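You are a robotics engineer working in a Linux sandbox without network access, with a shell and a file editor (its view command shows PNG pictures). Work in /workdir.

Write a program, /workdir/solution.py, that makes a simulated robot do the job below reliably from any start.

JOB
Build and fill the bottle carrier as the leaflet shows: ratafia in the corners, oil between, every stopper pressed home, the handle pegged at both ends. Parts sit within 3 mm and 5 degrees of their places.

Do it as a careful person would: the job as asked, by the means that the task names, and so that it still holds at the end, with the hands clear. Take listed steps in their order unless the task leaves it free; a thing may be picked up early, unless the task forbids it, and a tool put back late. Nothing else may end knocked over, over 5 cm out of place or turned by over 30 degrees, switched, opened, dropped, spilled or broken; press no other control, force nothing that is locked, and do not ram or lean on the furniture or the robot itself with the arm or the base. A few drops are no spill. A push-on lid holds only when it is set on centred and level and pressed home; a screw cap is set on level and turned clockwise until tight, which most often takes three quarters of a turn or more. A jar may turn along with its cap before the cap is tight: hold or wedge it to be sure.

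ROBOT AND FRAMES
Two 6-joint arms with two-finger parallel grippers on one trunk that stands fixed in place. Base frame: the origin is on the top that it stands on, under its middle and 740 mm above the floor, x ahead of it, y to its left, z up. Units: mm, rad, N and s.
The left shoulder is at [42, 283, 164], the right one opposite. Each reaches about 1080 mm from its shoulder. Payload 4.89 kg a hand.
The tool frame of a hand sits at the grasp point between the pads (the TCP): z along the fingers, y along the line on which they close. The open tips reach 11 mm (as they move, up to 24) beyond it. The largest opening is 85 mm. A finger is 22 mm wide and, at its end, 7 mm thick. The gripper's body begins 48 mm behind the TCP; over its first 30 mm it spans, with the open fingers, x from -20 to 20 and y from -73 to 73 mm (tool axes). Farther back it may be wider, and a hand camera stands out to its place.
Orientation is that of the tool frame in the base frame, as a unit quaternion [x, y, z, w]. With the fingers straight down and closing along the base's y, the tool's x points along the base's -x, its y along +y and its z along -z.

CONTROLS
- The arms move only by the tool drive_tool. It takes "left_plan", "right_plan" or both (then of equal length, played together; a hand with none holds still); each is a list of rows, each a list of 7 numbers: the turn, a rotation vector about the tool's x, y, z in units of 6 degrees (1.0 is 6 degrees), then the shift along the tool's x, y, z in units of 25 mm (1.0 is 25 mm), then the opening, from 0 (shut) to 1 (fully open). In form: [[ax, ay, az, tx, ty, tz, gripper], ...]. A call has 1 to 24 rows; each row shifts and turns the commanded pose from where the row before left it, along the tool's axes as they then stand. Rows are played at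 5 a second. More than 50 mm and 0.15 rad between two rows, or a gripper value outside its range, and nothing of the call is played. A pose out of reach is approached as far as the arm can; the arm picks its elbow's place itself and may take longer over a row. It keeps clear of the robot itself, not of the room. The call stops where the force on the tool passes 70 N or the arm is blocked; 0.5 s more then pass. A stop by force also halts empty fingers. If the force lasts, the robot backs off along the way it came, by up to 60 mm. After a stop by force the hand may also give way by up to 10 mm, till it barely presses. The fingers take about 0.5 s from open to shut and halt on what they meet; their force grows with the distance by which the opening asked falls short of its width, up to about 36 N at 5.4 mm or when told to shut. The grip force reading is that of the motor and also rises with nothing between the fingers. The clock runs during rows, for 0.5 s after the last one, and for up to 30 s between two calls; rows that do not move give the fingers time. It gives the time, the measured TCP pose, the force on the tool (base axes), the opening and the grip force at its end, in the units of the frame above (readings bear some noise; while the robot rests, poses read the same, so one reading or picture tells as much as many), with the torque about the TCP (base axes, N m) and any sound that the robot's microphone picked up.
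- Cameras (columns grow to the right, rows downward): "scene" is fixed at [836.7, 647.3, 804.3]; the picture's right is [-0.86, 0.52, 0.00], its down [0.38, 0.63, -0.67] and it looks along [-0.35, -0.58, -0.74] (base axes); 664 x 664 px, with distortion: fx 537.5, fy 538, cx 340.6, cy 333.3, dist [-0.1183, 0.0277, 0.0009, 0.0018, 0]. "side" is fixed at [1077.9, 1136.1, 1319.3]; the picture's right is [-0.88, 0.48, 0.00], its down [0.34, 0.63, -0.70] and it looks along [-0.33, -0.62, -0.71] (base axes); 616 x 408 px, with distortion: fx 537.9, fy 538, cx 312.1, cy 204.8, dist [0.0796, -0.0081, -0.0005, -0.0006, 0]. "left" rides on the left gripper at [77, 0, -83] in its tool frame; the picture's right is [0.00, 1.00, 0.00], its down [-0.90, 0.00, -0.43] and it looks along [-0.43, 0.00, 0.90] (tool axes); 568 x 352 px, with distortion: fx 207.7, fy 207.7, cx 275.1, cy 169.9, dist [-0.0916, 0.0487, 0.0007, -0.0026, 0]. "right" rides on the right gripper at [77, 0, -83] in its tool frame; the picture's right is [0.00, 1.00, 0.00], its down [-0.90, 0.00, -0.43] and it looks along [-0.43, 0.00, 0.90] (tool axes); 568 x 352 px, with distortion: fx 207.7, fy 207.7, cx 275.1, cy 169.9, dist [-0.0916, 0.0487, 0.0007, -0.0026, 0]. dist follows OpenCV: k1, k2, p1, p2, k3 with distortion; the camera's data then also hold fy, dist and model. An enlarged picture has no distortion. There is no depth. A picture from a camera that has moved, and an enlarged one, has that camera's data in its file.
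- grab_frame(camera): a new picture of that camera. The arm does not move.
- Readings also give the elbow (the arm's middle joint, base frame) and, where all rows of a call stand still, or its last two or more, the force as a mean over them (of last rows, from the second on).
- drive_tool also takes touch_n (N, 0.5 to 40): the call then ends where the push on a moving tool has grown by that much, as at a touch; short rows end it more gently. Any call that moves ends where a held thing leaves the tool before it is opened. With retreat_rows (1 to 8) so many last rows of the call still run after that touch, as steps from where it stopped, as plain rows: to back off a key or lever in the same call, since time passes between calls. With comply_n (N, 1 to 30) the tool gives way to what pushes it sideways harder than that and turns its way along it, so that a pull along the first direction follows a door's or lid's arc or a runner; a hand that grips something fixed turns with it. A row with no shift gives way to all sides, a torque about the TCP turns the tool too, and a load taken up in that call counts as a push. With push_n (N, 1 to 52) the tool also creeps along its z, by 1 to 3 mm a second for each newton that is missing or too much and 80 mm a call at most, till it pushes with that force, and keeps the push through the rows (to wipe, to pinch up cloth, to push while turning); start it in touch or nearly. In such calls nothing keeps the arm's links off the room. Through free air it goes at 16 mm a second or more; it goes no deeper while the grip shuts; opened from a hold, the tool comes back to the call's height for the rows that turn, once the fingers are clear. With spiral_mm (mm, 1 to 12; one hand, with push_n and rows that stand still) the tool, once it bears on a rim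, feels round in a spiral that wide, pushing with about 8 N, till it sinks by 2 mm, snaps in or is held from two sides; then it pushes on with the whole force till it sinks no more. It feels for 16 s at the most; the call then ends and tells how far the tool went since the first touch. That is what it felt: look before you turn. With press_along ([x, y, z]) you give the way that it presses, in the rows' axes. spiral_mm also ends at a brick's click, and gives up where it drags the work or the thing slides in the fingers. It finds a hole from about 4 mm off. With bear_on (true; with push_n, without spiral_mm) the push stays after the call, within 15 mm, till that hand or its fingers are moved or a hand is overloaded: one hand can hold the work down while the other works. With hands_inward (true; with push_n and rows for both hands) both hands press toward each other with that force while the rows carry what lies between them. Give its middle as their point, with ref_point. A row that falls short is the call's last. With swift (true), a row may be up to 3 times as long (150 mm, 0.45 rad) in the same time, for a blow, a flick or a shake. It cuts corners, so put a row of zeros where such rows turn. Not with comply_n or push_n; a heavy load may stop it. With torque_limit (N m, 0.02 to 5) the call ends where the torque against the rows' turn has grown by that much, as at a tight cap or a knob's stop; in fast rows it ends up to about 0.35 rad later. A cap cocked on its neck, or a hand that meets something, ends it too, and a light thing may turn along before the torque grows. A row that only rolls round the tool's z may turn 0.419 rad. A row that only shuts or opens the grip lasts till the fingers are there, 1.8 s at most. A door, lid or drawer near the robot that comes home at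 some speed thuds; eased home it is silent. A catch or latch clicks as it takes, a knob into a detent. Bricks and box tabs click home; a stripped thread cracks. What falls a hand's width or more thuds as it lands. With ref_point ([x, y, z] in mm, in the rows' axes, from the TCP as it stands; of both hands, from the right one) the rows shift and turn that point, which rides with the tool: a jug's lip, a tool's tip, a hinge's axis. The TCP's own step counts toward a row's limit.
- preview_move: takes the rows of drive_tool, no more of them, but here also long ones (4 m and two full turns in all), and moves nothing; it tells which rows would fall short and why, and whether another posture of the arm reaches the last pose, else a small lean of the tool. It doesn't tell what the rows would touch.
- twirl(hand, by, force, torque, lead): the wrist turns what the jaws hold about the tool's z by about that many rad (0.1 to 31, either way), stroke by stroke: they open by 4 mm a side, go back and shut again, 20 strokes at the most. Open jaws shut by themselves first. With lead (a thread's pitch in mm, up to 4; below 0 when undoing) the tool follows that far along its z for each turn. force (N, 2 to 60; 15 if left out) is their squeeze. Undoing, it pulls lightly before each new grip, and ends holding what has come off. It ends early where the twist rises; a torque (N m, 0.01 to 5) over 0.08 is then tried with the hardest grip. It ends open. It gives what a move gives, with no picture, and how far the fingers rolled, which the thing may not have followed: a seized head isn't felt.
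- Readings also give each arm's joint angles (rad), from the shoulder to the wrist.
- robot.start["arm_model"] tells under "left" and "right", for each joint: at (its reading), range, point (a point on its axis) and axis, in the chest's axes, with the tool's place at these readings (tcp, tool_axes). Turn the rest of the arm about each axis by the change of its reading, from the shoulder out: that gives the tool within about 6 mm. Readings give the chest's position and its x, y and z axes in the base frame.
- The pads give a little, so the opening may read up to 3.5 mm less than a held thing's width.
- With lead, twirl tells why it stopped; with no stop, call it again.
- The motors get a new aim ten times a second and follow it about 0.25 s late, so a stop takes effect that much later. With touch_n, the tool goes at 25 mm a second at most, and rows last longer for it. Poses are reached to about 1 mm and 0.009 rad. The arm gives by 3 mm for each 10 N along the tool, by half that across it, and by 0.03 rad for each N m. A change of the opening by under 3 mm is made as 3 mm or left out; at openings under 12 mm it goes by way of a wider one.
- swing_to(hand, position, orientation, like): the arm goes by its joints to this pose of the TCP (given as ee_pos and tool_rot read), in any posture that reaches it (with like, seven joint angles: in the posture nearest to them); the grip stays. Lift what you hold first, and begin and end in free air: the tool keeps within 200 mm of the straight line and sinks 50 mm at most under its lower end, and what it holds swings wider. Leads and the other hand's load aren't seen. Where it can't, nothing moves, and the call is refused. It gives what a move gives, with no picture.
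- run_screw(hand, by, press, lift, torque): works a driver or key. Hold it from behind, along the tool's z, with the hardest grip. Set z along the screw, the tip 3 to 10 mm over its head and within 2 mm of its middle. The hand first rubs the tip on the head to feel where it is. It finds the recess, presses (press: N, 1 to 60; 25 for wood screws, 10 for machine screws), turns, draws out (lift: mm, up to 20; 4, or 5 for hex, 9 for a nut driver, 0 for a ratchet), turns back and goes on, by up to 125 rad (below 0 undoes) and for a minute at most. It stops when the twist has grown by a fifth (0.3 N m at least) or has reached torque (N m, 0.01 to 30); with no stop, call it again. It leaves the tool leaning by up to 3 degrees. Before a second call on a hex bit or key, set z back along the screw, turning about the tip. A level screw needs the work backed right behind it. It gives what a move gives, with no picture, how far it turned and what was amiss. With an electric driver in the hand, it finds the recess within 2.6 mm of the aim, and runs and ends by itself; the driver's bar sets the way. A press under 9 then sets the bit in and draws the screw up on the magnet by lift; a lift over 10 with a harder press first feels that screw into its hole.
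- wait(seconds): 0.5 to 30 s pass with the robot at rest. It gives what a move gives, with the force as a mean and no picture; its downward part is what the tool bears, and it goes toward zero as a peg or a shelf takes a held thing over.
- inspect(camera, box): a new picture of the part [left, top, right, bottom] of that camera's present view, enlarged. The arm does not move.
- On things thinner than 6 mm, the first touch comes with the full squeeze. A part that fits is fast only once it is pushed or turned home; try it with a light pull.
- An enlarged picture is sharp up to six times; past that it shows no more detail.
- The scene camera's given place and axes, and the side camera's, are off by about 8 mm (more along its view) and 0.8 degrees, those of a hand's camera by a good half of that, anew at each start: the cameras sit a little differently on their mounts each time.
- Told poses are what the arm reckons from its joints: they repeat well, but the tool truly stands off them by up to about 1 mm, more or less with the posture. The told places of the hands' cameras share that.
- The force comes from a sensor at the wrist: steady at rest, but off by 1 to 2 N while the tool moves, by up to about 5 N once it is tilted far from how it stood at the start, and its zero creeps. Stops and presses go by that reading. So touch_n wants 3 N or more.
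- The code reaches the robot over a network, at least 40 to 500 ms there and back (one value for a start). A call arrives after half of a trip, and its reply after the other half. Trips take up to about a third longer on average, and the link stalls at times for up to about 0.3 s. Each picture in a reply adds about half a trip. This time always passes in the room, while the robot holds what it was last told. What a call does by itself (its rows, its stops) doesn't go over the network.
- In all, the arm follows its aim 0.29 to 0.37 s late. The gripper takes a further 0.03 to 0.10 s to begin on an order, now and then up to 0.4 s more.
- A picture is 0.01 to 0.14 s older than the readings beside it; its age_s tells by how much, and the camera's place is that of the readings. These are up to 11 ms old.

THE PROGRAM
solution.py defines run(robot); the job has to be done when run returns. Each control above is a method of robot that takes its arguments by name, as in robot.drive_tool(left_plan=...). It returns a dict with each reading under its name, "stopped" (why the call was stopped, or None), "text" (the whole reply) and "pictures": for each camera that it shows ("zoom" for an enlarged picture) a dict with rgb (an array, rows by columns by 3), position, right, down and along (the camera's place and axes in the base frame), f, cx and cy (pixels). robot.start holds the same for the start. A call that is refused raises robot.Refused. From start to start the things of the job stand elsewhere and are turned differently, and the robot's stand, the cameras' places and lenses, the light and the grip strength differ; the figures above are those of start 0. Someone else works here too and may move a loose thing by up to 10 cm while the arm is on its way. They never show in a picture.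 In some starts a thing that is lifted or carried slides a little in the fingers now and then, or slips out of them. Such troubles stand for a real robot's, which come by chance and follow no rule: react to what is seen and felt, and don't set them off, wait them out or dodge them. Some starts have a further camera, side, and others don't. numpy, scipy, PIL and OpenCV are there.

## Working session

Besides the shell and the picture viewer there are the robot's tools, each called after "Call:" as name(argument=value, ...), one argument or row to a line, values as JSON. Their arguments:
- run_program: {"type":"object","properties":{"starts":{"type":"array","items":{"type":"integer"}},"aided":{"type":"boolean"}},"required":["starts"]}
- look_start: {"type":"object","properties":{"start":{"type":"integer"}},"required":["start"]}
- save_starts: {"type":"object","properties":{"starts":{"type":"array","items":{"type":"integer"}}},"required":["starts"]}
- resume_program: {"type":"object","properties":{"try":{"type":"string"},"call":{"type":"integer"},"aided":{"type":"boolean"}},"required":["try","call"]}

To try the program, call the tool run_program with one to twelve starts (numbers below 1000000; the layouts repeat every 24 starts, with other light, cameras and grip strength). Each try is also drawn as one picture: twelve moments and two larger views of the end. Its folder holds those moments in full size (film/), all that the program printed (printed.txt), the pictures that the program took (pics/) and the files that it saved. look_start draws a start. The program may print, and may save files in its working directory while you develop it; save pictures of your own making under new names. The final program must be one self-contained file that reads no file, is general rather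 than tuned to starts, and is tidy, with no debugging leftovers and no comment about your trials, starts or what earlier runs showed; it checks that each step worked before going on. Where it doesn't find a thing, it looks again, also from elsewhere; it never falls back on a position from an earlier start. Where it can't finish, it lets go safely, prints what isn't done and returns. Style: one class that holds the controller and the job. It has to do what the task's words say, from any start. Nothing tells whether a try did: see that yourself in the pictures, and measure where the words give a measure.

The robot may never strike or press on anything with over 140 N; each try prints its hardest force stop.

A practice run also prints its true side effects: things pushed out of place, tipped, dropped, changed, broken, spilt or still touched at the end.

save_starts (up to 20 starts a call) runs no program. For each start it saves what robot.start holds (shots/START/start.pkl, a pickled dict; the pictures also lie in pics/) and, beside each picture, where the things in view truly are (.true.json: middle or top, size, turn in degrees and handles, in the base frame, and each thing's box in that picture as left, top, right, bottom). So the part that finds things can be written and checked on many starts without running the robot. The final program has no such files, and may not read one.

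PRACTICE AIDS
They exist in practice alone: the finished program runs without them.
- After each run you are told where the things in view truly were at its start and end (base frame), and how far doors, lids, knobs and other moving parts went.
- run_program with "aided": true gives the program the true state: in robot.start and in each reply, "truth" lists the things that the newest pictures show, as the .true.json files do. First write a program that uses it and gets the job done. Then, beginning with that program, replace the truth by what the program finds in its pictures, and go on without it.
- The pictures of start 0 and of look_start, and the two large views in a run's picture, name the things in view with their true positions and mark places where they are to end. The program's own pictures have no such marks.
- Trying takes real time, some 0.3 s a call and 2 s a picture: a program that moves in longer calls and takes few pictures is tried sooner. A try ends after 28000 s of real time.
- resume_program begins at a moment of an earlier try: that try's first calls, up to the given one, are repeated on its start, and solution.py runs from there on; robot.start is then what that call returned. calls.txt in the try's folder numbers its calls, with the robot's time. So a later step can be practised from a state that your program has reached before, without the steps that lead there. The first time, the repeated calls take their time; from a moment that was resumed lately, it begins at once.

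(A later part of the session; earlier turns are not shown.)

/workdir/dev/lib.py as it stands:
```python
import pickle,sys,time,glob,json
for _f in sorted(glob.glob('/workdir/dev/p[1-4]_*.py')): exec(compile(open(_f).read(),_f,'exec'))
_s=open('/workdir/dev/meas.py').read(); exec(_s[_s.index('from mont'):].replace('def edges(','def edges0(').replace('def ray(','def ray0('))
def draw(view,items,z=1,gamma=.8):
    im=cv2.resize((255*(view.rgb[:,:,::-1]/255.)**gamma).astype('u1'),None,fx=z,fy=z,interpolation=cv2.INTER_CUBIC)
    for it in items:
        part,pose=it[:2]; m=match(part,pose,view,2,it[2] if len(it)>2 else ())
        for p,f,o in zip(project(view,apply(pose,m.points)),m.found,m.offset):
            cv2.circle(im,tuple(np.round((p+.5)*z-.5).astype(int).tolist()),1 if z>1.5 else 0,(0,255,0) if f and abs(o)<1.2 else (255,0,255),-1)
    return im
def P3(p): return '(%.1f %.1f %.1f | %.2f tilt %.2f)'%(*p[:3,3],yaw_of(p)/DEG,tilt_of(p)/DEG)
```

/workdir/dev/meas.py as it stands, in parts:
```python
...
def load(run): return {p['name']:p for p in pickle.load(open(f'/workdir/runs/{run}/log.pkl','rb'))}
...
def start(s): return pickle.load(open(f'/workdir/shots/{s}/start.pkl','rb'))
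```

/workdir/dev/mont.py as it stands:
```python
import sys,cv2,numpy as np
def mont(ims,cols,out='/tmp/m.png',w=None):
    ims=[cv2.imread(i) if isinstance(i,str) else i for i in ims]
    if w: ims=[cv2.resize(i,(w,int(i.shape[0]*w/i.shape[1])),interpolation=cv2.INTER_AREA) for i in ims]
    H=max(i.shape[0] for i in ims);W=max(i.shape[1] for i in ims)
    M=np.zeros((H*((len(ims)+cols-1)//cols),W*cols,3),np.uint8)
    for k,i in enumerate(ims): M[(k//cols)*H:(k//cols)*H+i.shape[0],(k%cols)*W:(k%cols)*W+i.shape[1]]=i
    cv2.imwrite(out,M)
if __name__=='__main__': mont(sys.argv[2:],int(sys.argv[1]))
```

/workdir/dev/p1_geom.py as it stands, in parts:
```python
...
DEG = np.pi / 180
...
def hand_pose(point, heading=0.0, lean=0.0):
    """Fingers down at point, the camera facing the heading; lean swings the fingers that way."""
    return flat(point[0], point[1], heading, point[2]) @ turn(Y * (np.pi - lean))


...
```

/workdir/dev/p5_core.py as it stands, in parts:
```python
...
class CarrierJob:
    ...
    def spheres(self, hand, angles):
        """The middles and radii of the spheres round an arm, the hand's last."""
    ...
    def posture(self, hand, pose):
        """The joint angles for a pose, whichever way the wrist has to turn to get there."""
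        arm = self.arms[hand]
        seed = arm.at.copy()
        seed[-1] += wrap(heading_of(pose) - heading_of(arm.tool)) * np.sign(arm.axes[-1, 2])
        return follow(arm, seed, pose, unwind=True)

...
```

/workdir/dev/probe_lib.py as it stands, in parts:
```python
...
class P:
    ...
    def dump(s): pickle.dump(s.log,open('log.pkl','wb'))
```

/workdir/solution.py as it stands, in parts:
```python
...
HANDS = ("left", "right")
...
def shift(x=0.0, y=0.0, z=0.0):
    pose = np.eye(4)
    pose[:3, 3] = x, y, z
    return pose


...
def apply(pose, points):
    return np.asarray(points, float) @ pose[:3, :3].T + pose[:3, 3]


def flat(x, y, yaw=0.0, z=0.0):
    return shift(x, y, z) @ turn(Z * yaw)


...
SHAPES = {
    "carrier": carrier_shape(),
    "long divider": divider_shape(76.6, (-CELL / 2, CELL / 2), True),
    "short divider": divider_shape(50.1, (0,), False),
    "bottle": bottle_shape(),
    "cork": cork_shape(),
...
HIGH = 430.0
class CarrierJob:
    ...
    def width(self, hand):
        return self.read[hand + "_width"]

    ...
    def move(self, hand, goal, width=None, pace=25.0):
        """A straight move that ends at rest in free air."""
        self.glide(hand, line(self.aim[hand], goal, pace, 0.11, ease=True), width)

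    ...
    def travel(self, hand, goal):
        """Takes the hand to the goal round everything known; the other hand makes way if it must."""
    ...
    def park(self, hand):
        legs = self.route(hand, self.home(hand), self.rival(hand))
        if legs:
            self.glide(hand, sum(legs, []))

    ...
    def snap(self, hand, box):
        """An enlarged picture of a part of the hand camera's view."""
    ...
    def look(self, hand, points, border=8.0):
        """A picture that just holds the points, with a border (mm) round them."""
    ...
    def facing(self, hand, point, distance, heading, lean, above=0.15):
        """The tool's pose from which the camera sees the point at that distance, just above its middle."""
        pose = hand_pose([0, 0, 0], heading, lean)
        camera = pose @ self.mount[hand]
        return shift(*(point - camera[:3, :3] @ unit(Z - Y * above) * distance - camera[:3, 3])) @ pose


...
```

```bash
cd /workdir; cat dev/meas.py; ls runs/007_start0 runs/007_start0/film runs/007_start15; cat runs/007_start0/printed.txt; cat runs/007_start0/calls.txt | head -80
```

```text
import pickle,sys
exec(open('/workdir/dev/p1_geom.py').read())
from mont import mont
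np.set_printoptions(precision=2,suppress=True,linewidth=200)
def load(run): return {p['name']:p for p in pickle.load(open(f'/workdir/runs/{run}/log.pkl','rb'))}
def proj(p,cam,P):
    c=apply(inv(cam),P); return np.c_[p['cx']+p['f']*c[:,0]/c[:,2],p['cy']+p['f']*c[:,1]/c[:,2]]
def ortho(p,cam,plane,x0,x1,y0,y1,s,grid=5):
    xs=np.arange(x0,x1,1/s);ys=np.arange(y1,y0,-1/s);G=np.stack(np.meshgrid(xs,ys),-1).reshape(-1,2)
    uv=proj(p,cam,apply(plane,np.c_[G,np.zeros(len(G))])).astype('f4').reshape(len(ys),len(xs),2)
    im=cv2.remap(p['rgb'][:,:,::-1].copy(),uv[...,0],uv[...,1],cv2.INTER_CUBIC)
    im=(255*(im/255.)**.75).astype('u1'); o=im.copy()
    for x in range(int(np.ceil(x0/grid))*grid,int(x1)+1,grid):
        cv2.line(o,(int(round((x-x0)*s)),0),(int(round((x-x0)*s)),9999),(255,255,0),1); cv2.putText(im,str(x),(int((x-x0)*s)+2,12),0,.4,(255,255,255))
    for y in range(int(np.ceil(y0/grid))*grid,int(y1)+1,grid):
        cv2.line(o,(0,int(round((y1-y)*s))),(9999,int(round((y1-y)*s))),(255,255,0),1); cv2.putText(im,str(y),(2,int((y1-y)*s)-2),0,.4,(255,255,255))
    return cv2.addWeighted(im,.7,o,.3,0)
def edges(p,cam,P,T,rng):
    uv=proj(p,cam,P); t=unit(proj(p,cam,P+T*.5)-uv); n=np.c_[-t[:,1],t[:,0]]
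    k=np.arange(-rng,rng+.01,.5); im=cv2.GaussianBlur(np.log(p['rgb'].astype('f4')+15),(0,0),.8)
    pr=0
    for a in(-2,0,2):
        q=(uv[:,None]+n[:,None]*k[None,:,None]+t[:,None]*a).astype('f4'); pr=pr+cv2.remap(im,q[...,0],q[...,1],cv2.INTER_LINEAR)/3
    g=np.linalg.norm(pr[:,2:]-pr[:,:-2],axis=2); i=g[:,1:-1].argmax(1)+1; r=np.arange(len(P))
    d=.5*(g[r,i-1]-g[r,i+1])/np.minimum(g[r,i-1]-2*g[r,i]+g[r,i+1],-1e-9)
    off=k[i+1]+.5*np.clip(d,-1,1)
    ok=(uv[:,0]>8)&(uv[:,0]<560)&(uv[:,1]>8)&(uv[:,1]<343)&(g[r,i]>.04)
    return uv+n*off[:,None],n,ok
def seg(a,b,n=None):
    a=np.array(a,float);b=np.array(b,float);n=n or max(3,int(np.linalg.norm(b-a)/2.5));t=np.linspace(0,1,n)[:,None]
    return a+(b-a)*t,np.tile(unit(b-a),(n,1))
def undist(p):
    q=dict(p);K=np.array([[p['f'],0,p['cx']],[0,p.get('fy',p['f']),p['cy']],[0,0,1]])
    if 'dist' in p: q['rgb']=cv2.undistort(p['rgb'],K,np.array(p['dist']))
    return q
def ray(p,cam,uv):
    K=np.array([[p['f'],0,p['cx']],[0,p.get('fy',p['f']),p['cy']],[0,0,1]])
    n=cv2.undistortPoints(np.array([[uv]],float),K,np.array(p.get('dist',np.zeros(5))))[0,0]
    return cam[:3,3],unit(cam[:3,:3]@np.r_[n,1])
def onz(r,z): return r[0]+r[1]*(z-r[0][2])/r[1][2]
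def tri(rs):
    A=sum(np.eye(3)-np.outer(d,d) for o,d in rs);b=sum((np.eye(3)-np.outer(d,d))@o for o,d in rs);return np.linalg.solve(A,b)
def start(s): return pickle.load(open(f'/workdir/shots/{s}/start.pkl','rb'))
runs/007_start0:
calls.txt
film
film.png
log.pkl
pics
printed.txt
solution.py

runs/007_start0/film:
00_0s.png
01_13s.png
02_18s.png
03_32s.png
04_37s.png
05_49s.png
06_57s.png
07_68s.png
08_74s.png
09_87s.png
10_93s.png
11_101s.png

runs/007_start15:
calls.txt
film
film.png
log.pkl
pics
printed.txt
solution.py
right 180 130 the right hand did not get where it was sent: stopped in row 4 (right hand): the arm was blocked (forearm on something outside); the commanded pose is now the measured one
left 180 130 the left hand did not get where it was sent: stopped in row 4 (left hand): the arm was blocked; the commanded pose is now the measured one
49.30174112319946 1.466846632
1 2.4 s drive_tool
2 5.4 s drive_tool
3 8.0 s drive_tool
4 10.2 s drive_tool
5 10.3 s inspect
6 12.8 s drive_tool
7 13.0 s inspect
8 13.2 s inspect
9 15.7 s drive_tool
10 15.9 s inspect
11 18.1 s drive_tool
12 21.1 s drive_tool
13 21.3 s inspect
14 21.5 s inspect
15 24.0 s drive_tool
16 24.1 s inspect
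17 27.3 s drive_tool
18 27.4 s inspect
19 31.5 s drive_tool
20 31.7 s inspect
21 37.4 s drive_tool
22 38.6 s drive_tool
23 38.7 s inspect
24 43.3 s drive_tool
25 43.4 s inspect
26 49.1 s drive_tool
27 50.9 s drive_tool
28 51.1 s inspect
29 51.3 s inspect
30 57.0 s drive_tool
31 58.0 s drive_tool
32 60.2 s drive_tool
33 60.4 s inspect
34 62.9 s drive_tool
35 63.0 s inspect
36 63.3 s inspect
37 65.8 s drive_tool
38 65.9 s inspect
39 68.2 s drive_tool
40 71.2 s drive_tool
41 71.3 s inspect
42 71.5 s inspect
43 74.0 s drive_tool
44 74.2 s inspect
45 77.1 s drive_tool
46 77.2 s inspect
47 81.3 s drive_tool
48 81.5 s inspect
49 87.2 s drive_tool
50 88.4 s drive_tool
51 88.5 s inspect
52 93.0 s drive_tool
53 93.2 s inspect
54 98.9 s drive_tool
55 100.7 s drive_tool
56 100.9 s inspect
57 101.1 s inspect
```

View /workdir/start0/pics/000_scene.png

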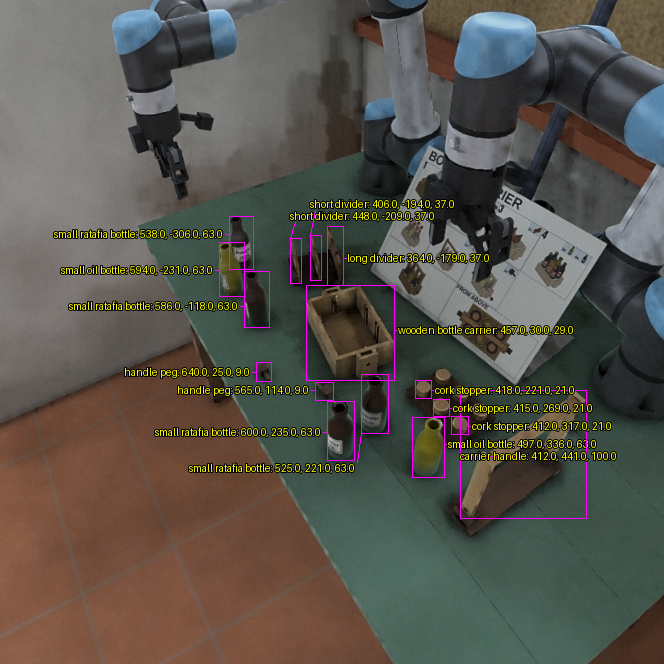

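View /workdir/runs/007_start15/film.png

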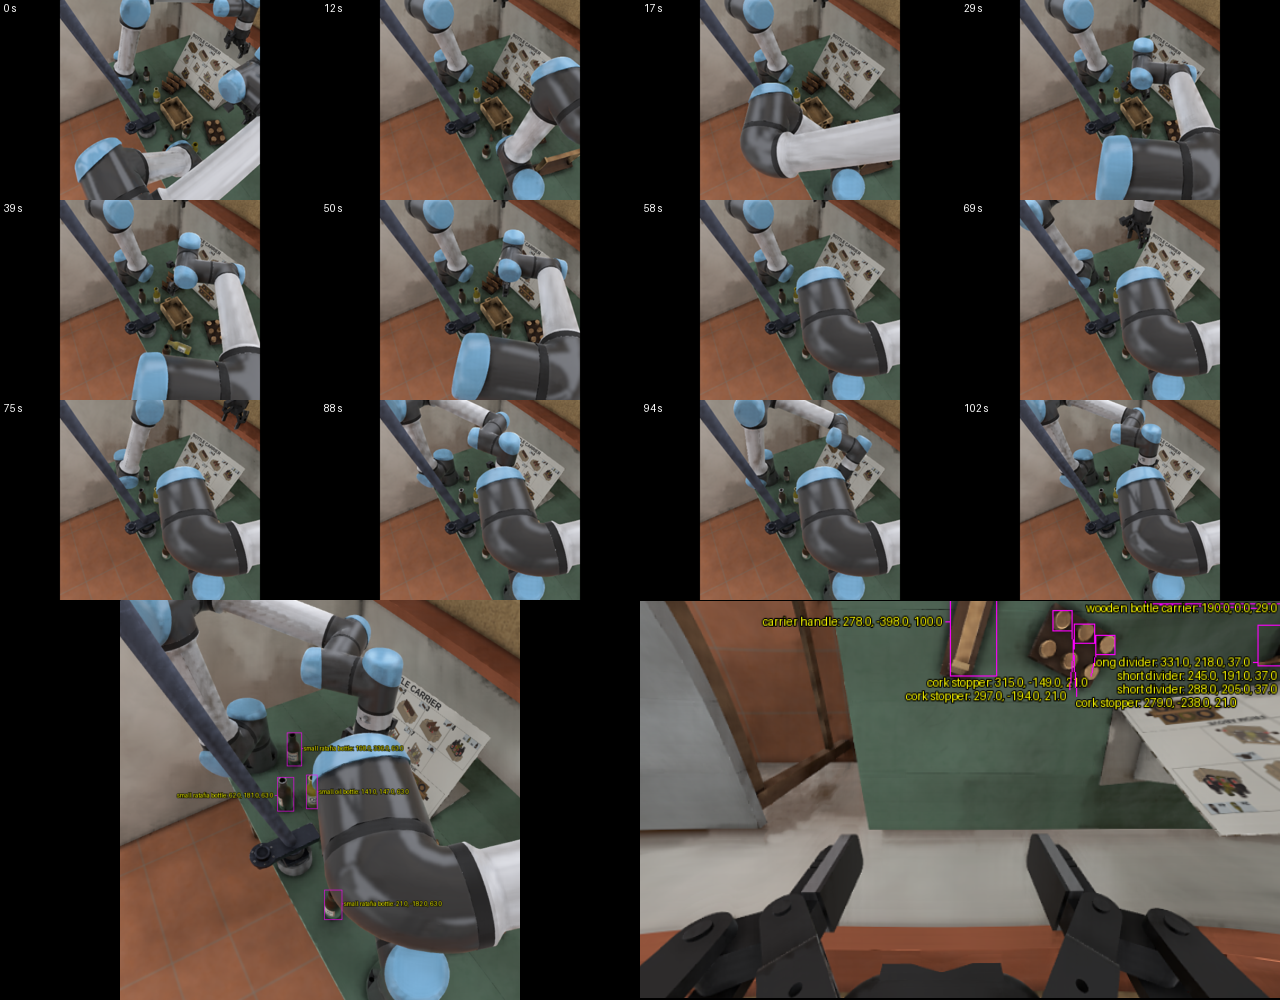

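View /workdir/runs/007_start0/film.png

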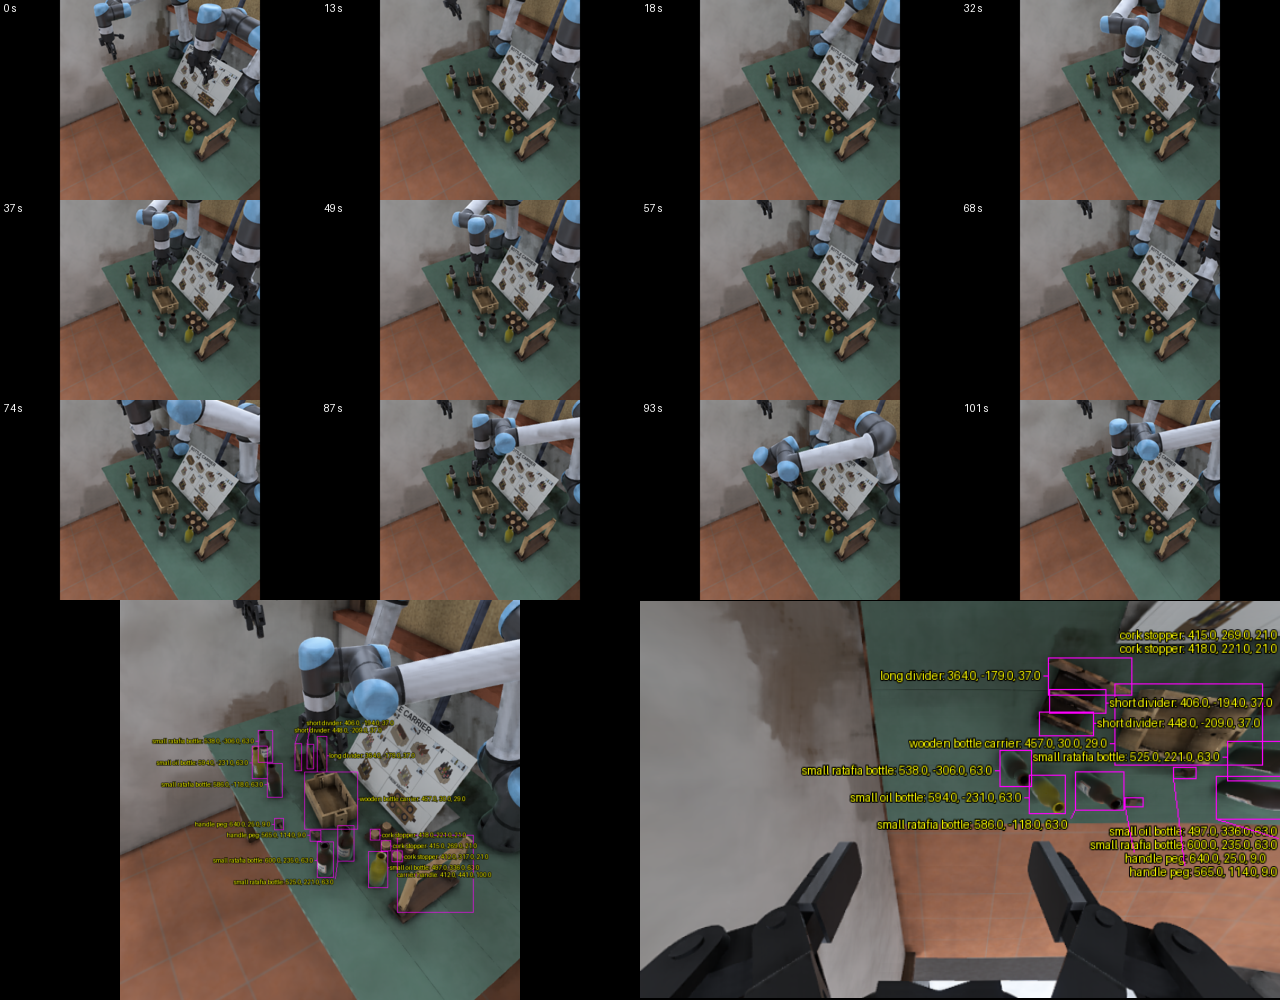

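```bash
cd /workdir; python3 dev/lay.py | cut -c1-200; python3 -c "
import pickle,pprint
d=pickle.load(open('shots/0/start.pkl','rb'))
pprint.pprint(d['arm_model'],width=200,compact=True)
print(d.keys())
"
```

```text
0 [836.7 647.3 804.3] 16 [] [([457.0, 30.0], 80.0)] True
1 [1078.1  480.7  709. ] 16 [] [([416.0, -70.0], 6.0)] True
2 [1092.7 -683.6 1174.6] 16 [] [([448.0, -91.0], -141.0)] True
3 [ 999.5 -494.9  686.4] 16 [] [([438.0, 37.0], 93.0)] True
4 [ 854.4 -602.9  820.2] 16 [] [([435.0, -54.0], 67.0)] True
5 [1197.5 -699.3 1003.2] 16 [] [([466.0, -29.0], 92.0)] True
6 [ 919.6 -418.5  881.1] 16 [] [([473.0, -54.0], 87.0)] True
7 [1015.5  494.   782.1] 16 [] [([420.0, 2.0], 88.0)] True
8 [996.  624.7 730.5] 16 [] [([483.0, -8.0], 73.0)] True
9 [1038.2  532.4  768.6] 16 [] [([430.0, -53.0], 80.0)] True
10 [1215.8  763.   911.5] 16 [('carrier handle', 5)] [([469.0, -5.0], 87.0)] True
11 [-19.7 126.8 895.5] 16 [] [([432.0, -25.0], 93.0)] True
12 [ 867.  -599.9  703. ] 16 [] [([449.0, 38.0], 109.0)] True
13 [ 939.3 -296.4  966.5] 16 [] [([412.0, 37.0], 97.0)] True
14 [1100.7 -530.1  657.7] 16 [] [([465.0, -20.0], 86.0)] True
15 [-140.3 -438.3  901.2] 16 [] [([190.0, 0.0], -90.0)] True
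16 [1304.6  840.6  849.2] 16 [] [([444.0, 62.0], 93.0)] True
17 [ 992.6 -497.8  751.3] 16 [] [([381.0, -17.0], 102.0)] True
18 [1041.   522.9  654.7] 16 [] [([447.0, -127.0], 87.0)] True
19 [974.3 409.  865.4] 16 [] [([431.0, -102.0], 64.0)] True
20 [1219.5  771.5  920.3] 16 [] [([432.0, -19.0], 71.0)] True
21 [893.7 479.2 820. ] 16 [] [([470.0, -47.0], 85.0)] True
22 [970.3 460.  764.1] 16 [] [([429.0, -46.0], 91.0)] True
23 [ 961.7 -424.7  892.2] 16 [] [([453.0, -32.0], 91.0)] True
{'left': {'at': [0.13299, -0.28606, 0.0, 1.81793, 1.53188, 1.57045, 0.13265],
          'axis': [[0.0, 0.0, -1.0], [0.1326, 0.9912, 0.0], [0.0, 0.0, 0.0], [0.1326, 0.9912, 0.0], [-0.1326, -0.9912, 0.0], [0.9912, -0.1326, -0.0001], [0.0002, 0.0004, 1.0]],
          'point': [[60.0, 420.0, 0.0], [41.7, 283.2, 0.0], [41.7, 283.2, 0.0], [-59.8, 429.0, 407.8], [328.5, 377.0, 423.0], [311.6, 251.2, 423.0], [410.7, 237.9, 323.0]],
          'range': [[-2.96706, 2.96706], [-1.65806, 1.95477], [0.0, 0.0], [0.03491, 2.86234], [-1.15192, 4.76475], [-2.96706, 2.96706], [-3.05433, 3.05433]],
          'slides': [False, False, False, False, False, False, False],
          'tcp': [410.7, 237.8, 181.0],
          'tool_axes': [[-1.0, 0.0002, 0.0002], [0.0002, 1.0, -0.0004], [-0.0002, -0.0004, -1.0]]},
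 'right': {'at': [0.00698, 0.25499, 0.0, 1.47306, 1.72805, 1.5701, 0.00646],
           'axis': [[0.0, 0.0, 1.0], [-0.0069, 1.0, 0.0], [0.0, 0.0, 0.0], [-0.0069, 1.0, 0.0], [0.0069, -1.0, 0.0], [-1.0, -0.0069, 0.0001], [-0.0001, 0.0006, -1.0]],
           'point': [[60.0, -420.0, 0.0], [59.0, -282.0, 0.0], [59.0, -282.0, 0.0], [167.2, -412.3, 411.3], [554.3, -409.6, 349.9], [553.4, -282.6, 349.9], [653.4, -281.8, 249.9]],
           'range': [[-2.96706, 2.96706], [-1.65806, 1.95477], [0.0, 0.0], [0.03491, 2.86234], [-1.15192, 4.76475], [-2.96706, 2.96706], [-3.05433, 3.05433]],
           'slides': [False, False, False, False, False, False, False],
           'tcp': [653.4, -281.7, 107.8],
           'tool_axes': [[-1.0, -0.0005, 0.0001], [-0.0005, 1.0, 0.0006], [-0.0001, 0.0006, -1.0]]}}
dict_keys(['stopped', 'text', 't', 'left_ee_pos', 'left_tool_rot', 'left_force', 'left_torque', 'left_width', 'left_grasp_force', 'left_joint angles', 'left_elbow', 'right_ee_pos', 'right_tool_rot', 'right_force', 'right_torque', 'right_width', 'right_grasp_force', 'right_joint angles', 'right_elbow', 'chest position', 'chest axes', 'pictures', 'arm_model'])
```

View /tmp/lay.png

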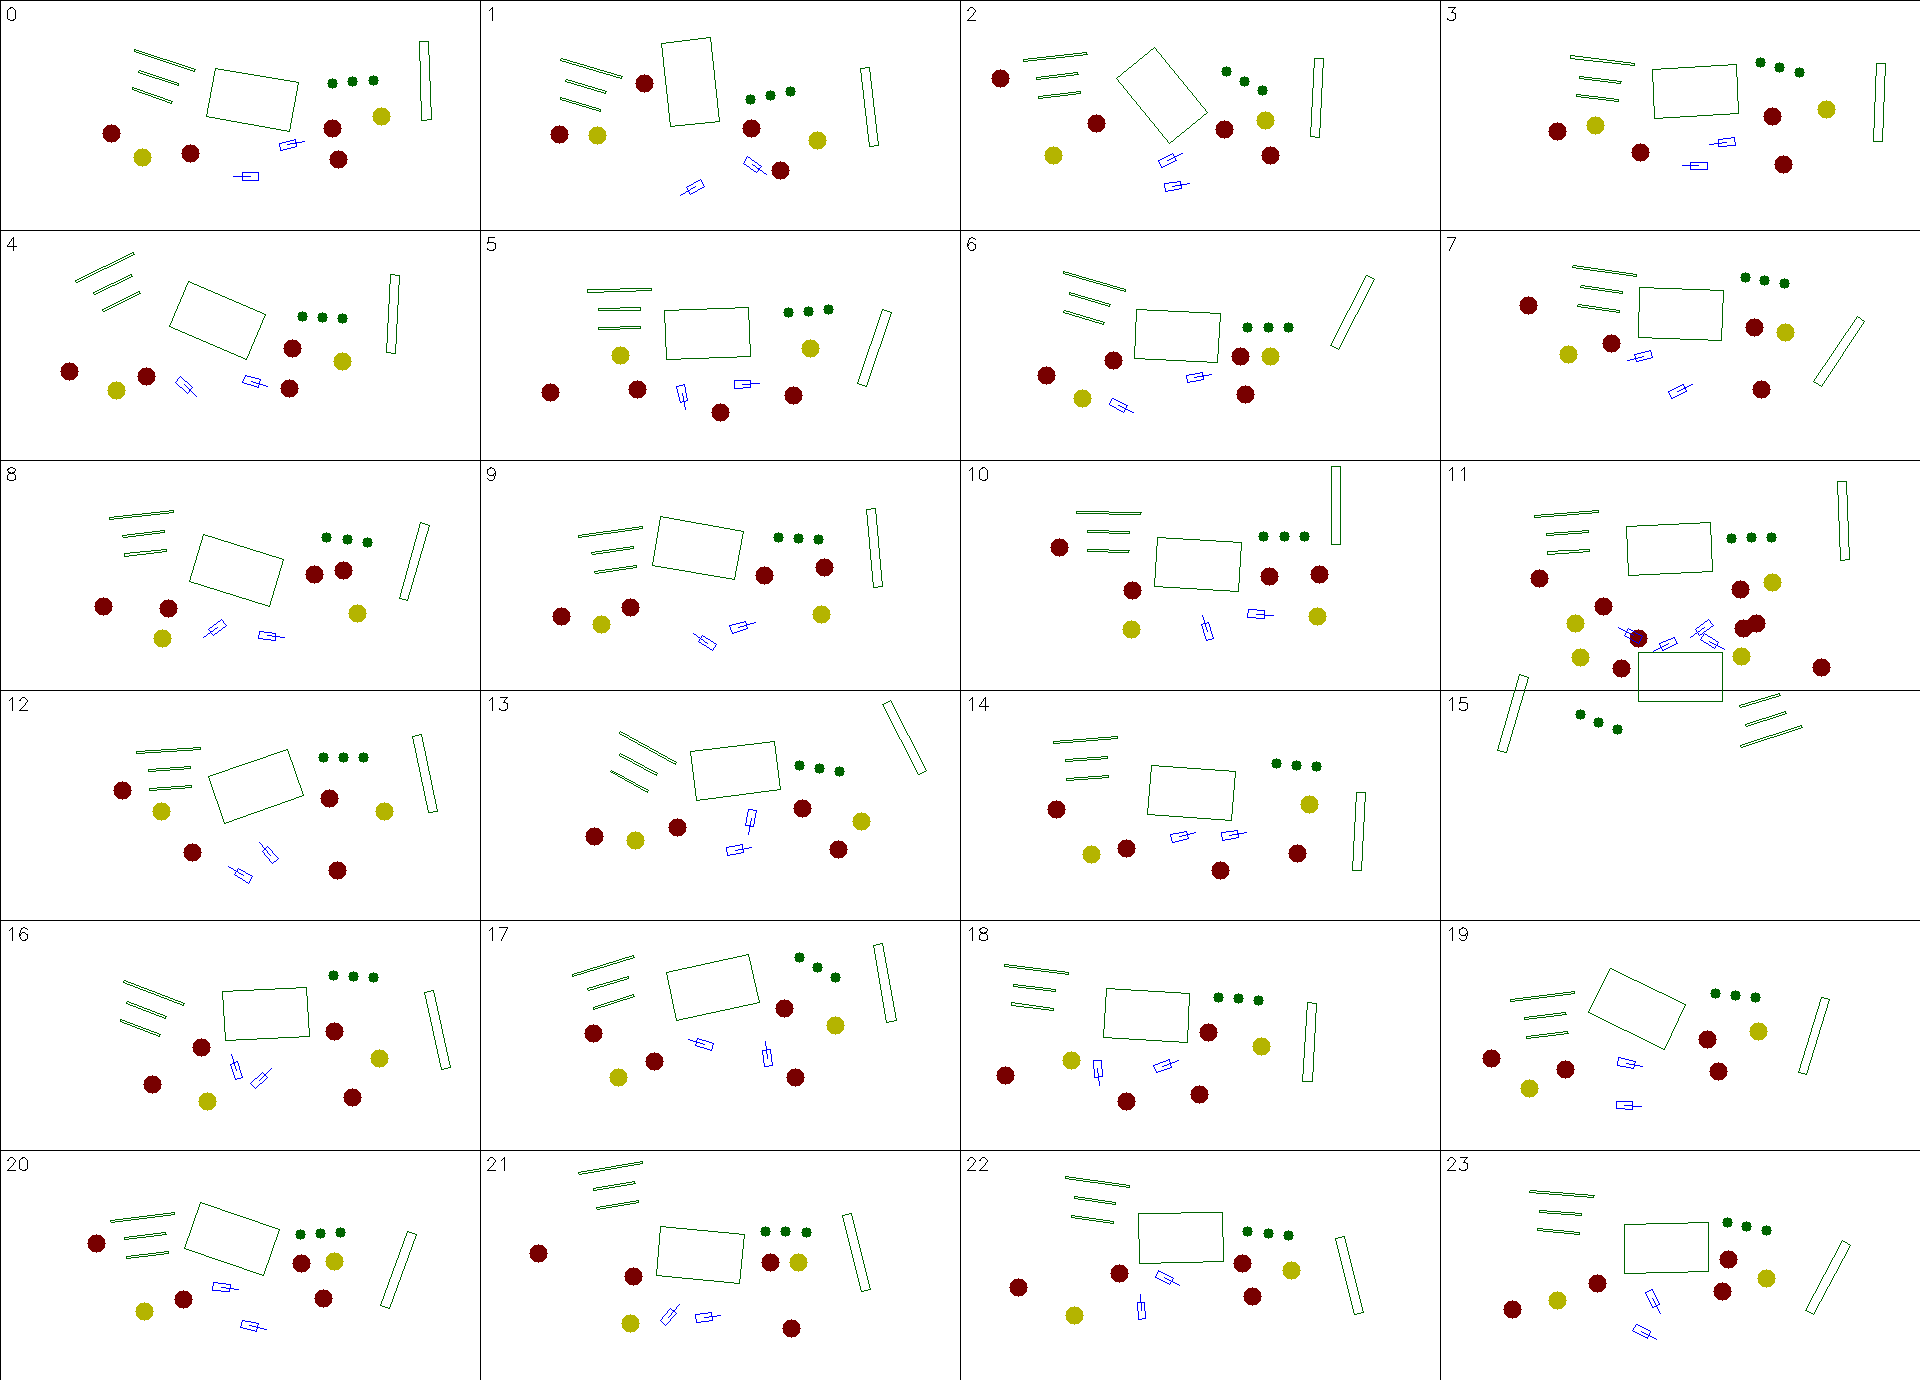

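```bash
cd /workdir/dev; cat mont.py; cat > /tmp/a.py <<'E'
exec(open('/workdir/dev/lib.py').read())
for run in ('007_start0','007_start15'):
    L=pickle.load(open(f'/workdir/runs/{run}/log.pkl','rb'))
    ims=[cv2.imdecode(p['png'],1)[:,:,::-1] for p in L if p['name'].startswith('survey')]
    print([(p['name'],p['tool'][:3,3].round().tolist(),round(p['f'])) for p in L if p['name'].startswith('survey')])
    ims=ims[:9] if run.endswith('0') else ims
    while len(ims)%3: ims.append(ims[0]*0)
    cv2.imwrite(f'/tmp/{run}.png',np.vstack([np.hstack(ims[i:i+3]) for i in range(0,len(ims),3)]))
E
PYTHONPATH=/workdir/dev python3 /tmp/a.py
```

```text
import sys,cv2,numpy as np
def mont(ims,cols,out='/tmp/m.png',w=None):
    ims=[cv2.imread(i) if isinstance(i,str) else i for i in ims]
    if w: ims=[cv2.resize(i,(w,int(i.shape[0]*w/i.shape[1])),interpolation=cv2.INTER_AREA) for i in ims]
    H=max(i.shape[0] for i in ims);W=max(i.shape[1] for i in ims)
    M=np.zeros((H*((len(ims)+cols-1)//cols),W*cols,3),np.uint8)
    for k,i in enumerate(ims): M[(k//cols)*H:(k//cols)*H+i.shape[0],(k%cols)*W:(k%cols)*W+i.shape[1]]=i
    cv2.imwrite(out,M)
if __name__=='__main__': mont(sys.argv[2:],int(sys.argv[1]))Traceback (most recent call last):
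  File "/tmp/a.py", line 1, in <module>
    exec(open('/workdir/dev/lib.py').read())
    ~~~~^^^^^^^^^^^^^^^^^^^^^^^^^^^^^^^^^^^^
  File "<string>", line 2, in <module>
  File "/workdir/dev/p1_geom.py", line 7, in <module>
    import cv2
ModuleNotFoundError: No module named 'cv2'
```

View /tmp/007_start0.png

```text
The path /tmp/007_start0.png does not exist. Please provide a valid path.
```

```bash
cd /workdir/dev; echo $PYTHONPATH; sed -i '1a sys.path.insert(0,"/workdir/dev")' lib.py; python3 /tmp/a.py
```

```text
[('survey 520 -400', [578.0, -400.0, 424.0], 297), ('survey 350 -400', [409.0, -400.0, 423.0], 297), ('survey 180 -400', [238.0, -400.0, 423.0], 297), ('survey 350 -130', [408.0, -130.0, 423.0], 297), ('survey 520 -130', [578.0, -130.0, 423.0], 297), ('survey 520 400', [578.0, 399.0, 423.0], 297), ('survey 350 400', [408.0, 400.0, 423.0], 297), ('survey 180 400', [238.0, 400.0, 423.0], 297), ('survey 350 130', [408.0, 130.0, 422.0], 297), ('survey 520 130', [578.0, 130.0, 423.0], 297)]
[('survey 520 -400', [578.0, -400.0, 423.0], 297), ('survey 350 -400', [408.0, -400.0, 423.0], 297), ('survey 180 -400', [238.0, -399.0, 423.0], 297), ('survey 180 -130', [238.0, -130.0, 422.0], 297), ('survey 350 -130', [408.0, -130.0, 423.0], 297), ('survey 520 -130', [578.0, -131.0, 423.0], 297), ('survey 520 400', [578.0, 400.0, 423.0], 297), ('survey 350 400', [408.0, 400.0, 423.0], 297), ('survey 180 400', [238.0, 400.0, 422.0], 297), ('survey 180 130', [238.0, 130.0, 423.0], 297), ('survey 350 130', [408.0, 130.0, 423.0], 297), ('survey 520 130', [577.0, 129.0, 423.0], 297)]
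```

View /tmp/007_start0.png

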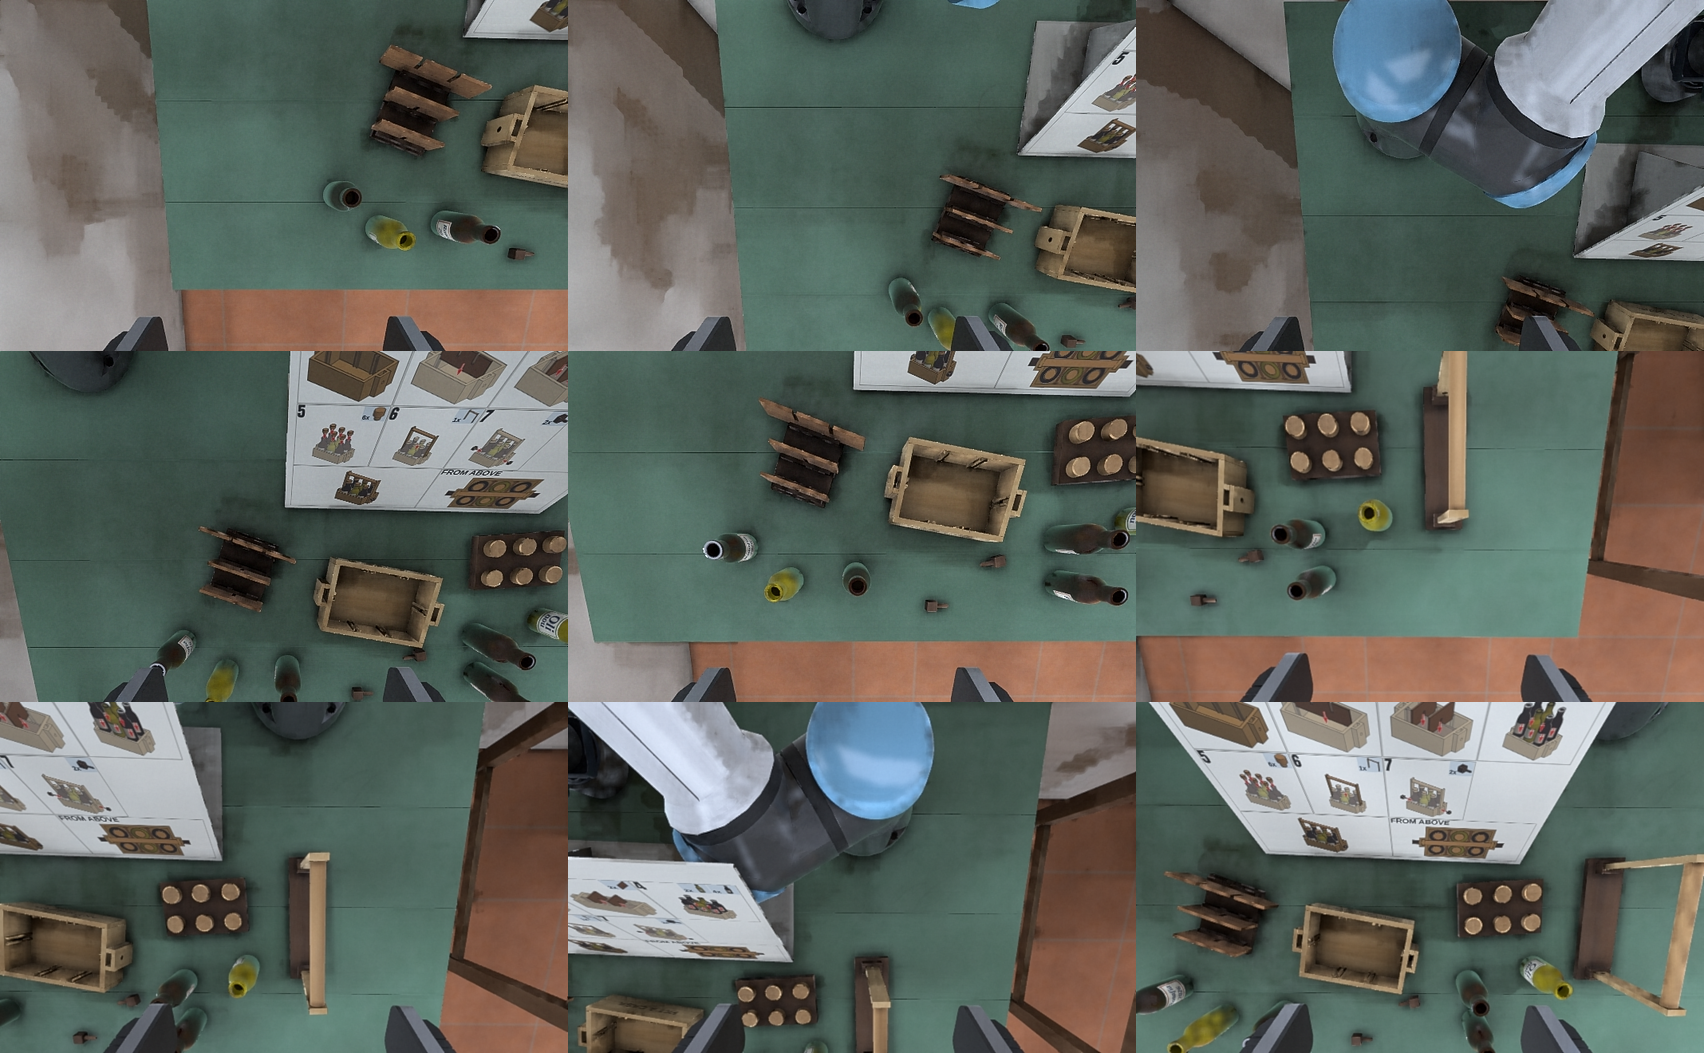

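```bash
cd /workdir/dev; cat >> lib.py <<'E'
exec(compile(open('/workdir/dev/p5_core.py').read(),'p5','exec'))
def fake(s):
    return CarrierJob(Bag(start=start(s)))
E
cat > /tmp/a.py <<'E'
exec(open('/workdir/dev/lib.py').read())
j=fake(0)
for P in [(238,-400),(238,-350),(238,-300),(408,-130),(408,-280),(578,-130),(578,-280),(650,-280),(650,-130),(460,-200),(500,0)]:
  for z in (423,):
    p=hand_pose([*P,z],0,-12*DEG); q=j.posture('right',p); m,r=j.spheres('right',q)
    i=(m[:,0]-r).argmin(); print(P,z,q.round(2),m[i].round(),(m[:,0]-r).min().round())
for s in range(24):
    d=start(s); print(s,d['left_ee_pos'],d['right_ee_pos'],d['left_joint angles'][:2],d['right_joint angles'][:2],d['left_elbow'][0],d['right_elbow'][0],d['chest position'],d['arm_model']['left']['point'][0])
E
python3 /tmp/a.py
```

```text
(238, -400) 423 [-0.54 -0.66  0.    1.76  0.92  1.68 -0.53] [-161. -280.  499.] -223.0
(238, -350) 423 [-0.3  -0.64  0.    1.75  0.91  1.63 -0.29] [-179. -339.  506.] -241.0
(238, -300) 423 [-0.06 -0.58  0.    1.73  0.94  1.58 -0.06] [-174. -398.  519.] -236.0
(408, -130) 423 [ 0.35 -0.01  0.    1.35  1.14  1.5   0.35] [   2. -278.  589.] -60.0
(408, -280) 423 [ 0.01 -0.18  0.    1.5   1.11  1.57  0.01] [ -19. -268.  582.] -81.0
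(578, -130) 423 [0.26 0.37 0.   0.9  1.06 1.52 0.25] [  19. -267.  164.] -45.0
(578, -280) 423 [0.01 0.22 0.   1.09 1.1  1.57 0.01] [  60. -420.   44.] -10.0
(650, -280) 423 [0.01 0.42 0.   0.82 1.03 1.57 0.01] [  60. -420.   44.] -10.0
(650, -130) 423 [0.23 0.59 0.   0.56 0.94 1.52 0.23] [  24. -266.  164.] -40.0
(460, -200) 423 [0.18 0.01 0.   1.33 1.13 1.53 0.18] [  31. -265.  164.] -33.0
(500, 0) 423 [0.5  0.38 0.   0.88 1.08 1.47 0.49] [ -15. -281.  164.] -79.0
0 [410.6, 237.8, 344.9] [653.2, -281.7, 271.8] [0.133, -0.286] [0.007, 0.255] -60.0 167.0 [0.1, 0.1, 164.0] [60.0, 420.0, 0.0]
1 [600.3, 336.9, 259.4] [514.9, -222.6, 303.7] [-0.094, 0.112] [0.136, -0.028] 108.0 46.9 [0.1, 0.0, 164.0] [60.0, 420.0, 0.0]
2 [529.0, 184.9, 318.3] [500.3, -253.1, 336.8] [0.206, 0.038] [0.073, -0.096] 74.1 19.1 [0.1, 0.1, 163.8] [60.0, 420.0, 0.0]
3 [614.3, 403.1, 318.7] [556.3, -75.2, 330.6] [-0.215, 0.11] [0.384, 0.23] 107.0 147.0 [0.0, 0.1, 164.0] [60.0, 420.0, 0.0]
4 [678.9, 260.5, 259.3] [523.4, -202.1, 318.5] [0.04, 0.332] [0.175, 0.005] 197.7 61.1 [-0.1, 0.2, 164.0] [60.0, 420.0, 0.0]
5 [627.2, 379.2, 299.2] [519.8, -211.0, 336.4] [-0.166, 0.148] [0.157, -0.012] 123.2 54.0 [-0.0, 0.0, 163.9] [60.0, 420.0, 0.0]
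6 [617.1, 264.9, 265.3] [599.5, -253.6, 279.6] [0.037, 0.183] [0.059, 0.147] 137.0 121.1 [-0.1, -0.1, 163.9] [60.0, 420.0, 0.0]
7 [514.1, 223.6, 325.8] [596.7, -174.0, 279.0] [0.133, -0.037] [0.201, 0.208] 44.0 143.9 [-0.0, -0.1, 164.1] [60.0, 420.0, 0.0]
8 [502.5, 249.8, 346.4] [551.6, -101.4, 325.0] [0.08, -0.087] [0.344, 0.185] 23.1 132.0 [0.1, 0.1, 163.8] [60.0, 420.0, 0.0]
9 [552.8, 330.4, 282.2] [521.5, -207.0, 336.6] [-0.091, -0.009] [0.166, -0.003] 57.1 57.3 [-0.0, 0.2, 163.8] [60.0, 420.0, 0.0]
10 [571.8, 325.5, 305.0] [653.2, -281.7, 272.1] [-0.077, 0.031] [0.007, 0.255] 73.9 167.1 [-0.1, 0.1, 164.0] [60.0, 420.0, 0.0]
11 [545.5, 256.3, 268.2] [532.7, -173.8, 271.4] [0.059, 0.024] [0.227, 0.072] 70.0 88.0 [0.0, 0.0, 163.9] [60.0, 420.0, 0.0]
12 [533.6, 423.9, 289.3] [557.0, -69.6, 330.4] [-0.295, -0.079] [0.393, 0.239] 29.9 150.0 [0.1, 0.1, 164.1] [60.0, 420.0, 0.0]
13 [628.2, 364.2, 314.8] [593.7, -166.0, 325.7] [-0.14, 0.15] [0.215, 0.199] 123.8 140.8 [-0.1, -0.1, 164.1] [60.0, 420.0, 0.0]
14 [687.1, 362.1, 273.2] [542.8, -139.2, 295.7] [-0.122, 0.302] [0.284, 0.126] 187.0 108.8 [-0.2, 0.1, 163.9] [60.0, 420.0, 0.0]
15 [559.9, 35.7, 308.6] [283.1, -266.3, 326.0] [0.442, 0.298] [0.086, -0.634] 170.1 -191.2 [0.1, -0.0, 164.1] [60.0, 420.0, 0.0]
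16 [526.2, 374.3, 276.2] [542.3, -142.8, 291.7] [-0.192, -0.087] [0.278, 0.12] 25.0 107.1 [0.1, -0.0, 164.1] [60.0, 420.0, 0.0]
17 [490.8, 271.7, 311.9] [548.8, -114.5, 345.8] [0.033, -0.131] [0.323, 0.162] 5.2 123.2 [0.1, 0.1, 164.1] [60.0, 420.0, 0.0]
18 [541.8, 143.8, 318.1] [622.8, -320.1, 355.6] [0.276, 0.113] [-0.061, 0.152] 103.9 124.1 [-0.0, -0.1, 163.9] [60.0, 420.0, 0.0]
19 [537.5, 161.3, 351.1] [473.7, -300.7, 311.8] [0.246, 0.08] [-0.037, -0.194] 90.9 -22.0 [-0.1, -0.1, 164.1] [60.0, 420.0, 0.0]
20 [513.6, 224.7, 311.2] [545.6, -129.9, 320.8] [0.131, -0.035] [0.3, 0.138] 43.9 114.1 [0.1, 0.0, 163.9] [60.0, 420.0, 0.0]
21 [551.5, 235.9, 305.7] [490.7, -271.3, 353.6] [0.099, 0.042] [0.033, -0.133] 77.1 3.9 [0.0, 0.1, 163.8] [60.0, 420.0, 0.0]
22 [501.9, 250.1, 312.5] [577.9, -222.3, 265.3] [0.08, -0.086] [0.12, 0.127] 23.1 113.0 [-0.1, -0.1, 164.3] [60.0, 420.0, 0.0]
23 [518.0, 215.5, 292.8] [518.9, -213.0, 353.1] [0.15, -0.012] [0.155, -0.016] 54.0 53.0 [0.0, 0.3, 164.0] [60.0, 420.0, 0.0]
```

```bash
cd /workdir; cat > dev/x_collect.py <<'E'


def run(robot):
    import pickle,time
    j=CarrierJob(robot); log=[]
    def keep(v,name):
        log.append(dict(name=name,hand=v.hand,tool=v.tool,f=v.f,centre=v.centre,png=cv2.imencode('.png',v.rgb)[1],width=j.width(v.hand)))
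    truth=robot.start['truth']; truth=truth['things'] if isinstance(truth,dict) else truth
    C=[t for t in truth if 'wooden' in t['name']][0]
    for h in HANDS: j.move(h,shift(z=HIGH-j.aim[h][2,3])@j.aim[h])
    for h,s in(('right',-1),('left',1)): j.travel(h,hand_pose([440,280*s,HIGH]))
    for h,s in(('right',-1),('left',1)):
        for y,hd in((280,120),(280,0),(280,-120),(130,-179),(130,-60),(130,60)):
            j.travel(h,hand_pose([440,y*s,HIGH],hd*s*DEG))
            keep(j.snap(h,[85,0,465,235]),f'survey {y*s} {hd*s}')
            if y==280: keep(j.snap(h,[145,150,405,311]),'pads')
        j.travel(h,hand_pose([440,280*s,HIGH]))
    if C['centre'][0]>300:
      j.things=[Bag(kind='leaflet',pose=flat(320,y),where='table') for y in(-30,30)]
      for h,s in(('right',-1),('left',1)):
        c=np.array([*C['centre'][:2],50.])
        for hd,ln,d in((100*s,0,260),(-80*s,5,260)):
            try: j.travel(h,j.facing(h,c,d,hd*DEG,ln*DEG))
            except RuntimeError as e: print(h,hd,e); continue
            keep(j.look(h,apply(flat(*c[:2],C['yaw']*DEG),SHAPES['carrier'].skin),12),'carrier')
        j.park(h)
    pickle.dump(log,open('log.pkl','wb'))
E
cat dev/p[1-5]_*.py dev/x_collect.py > solution.py
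```

```text
(no output)
```

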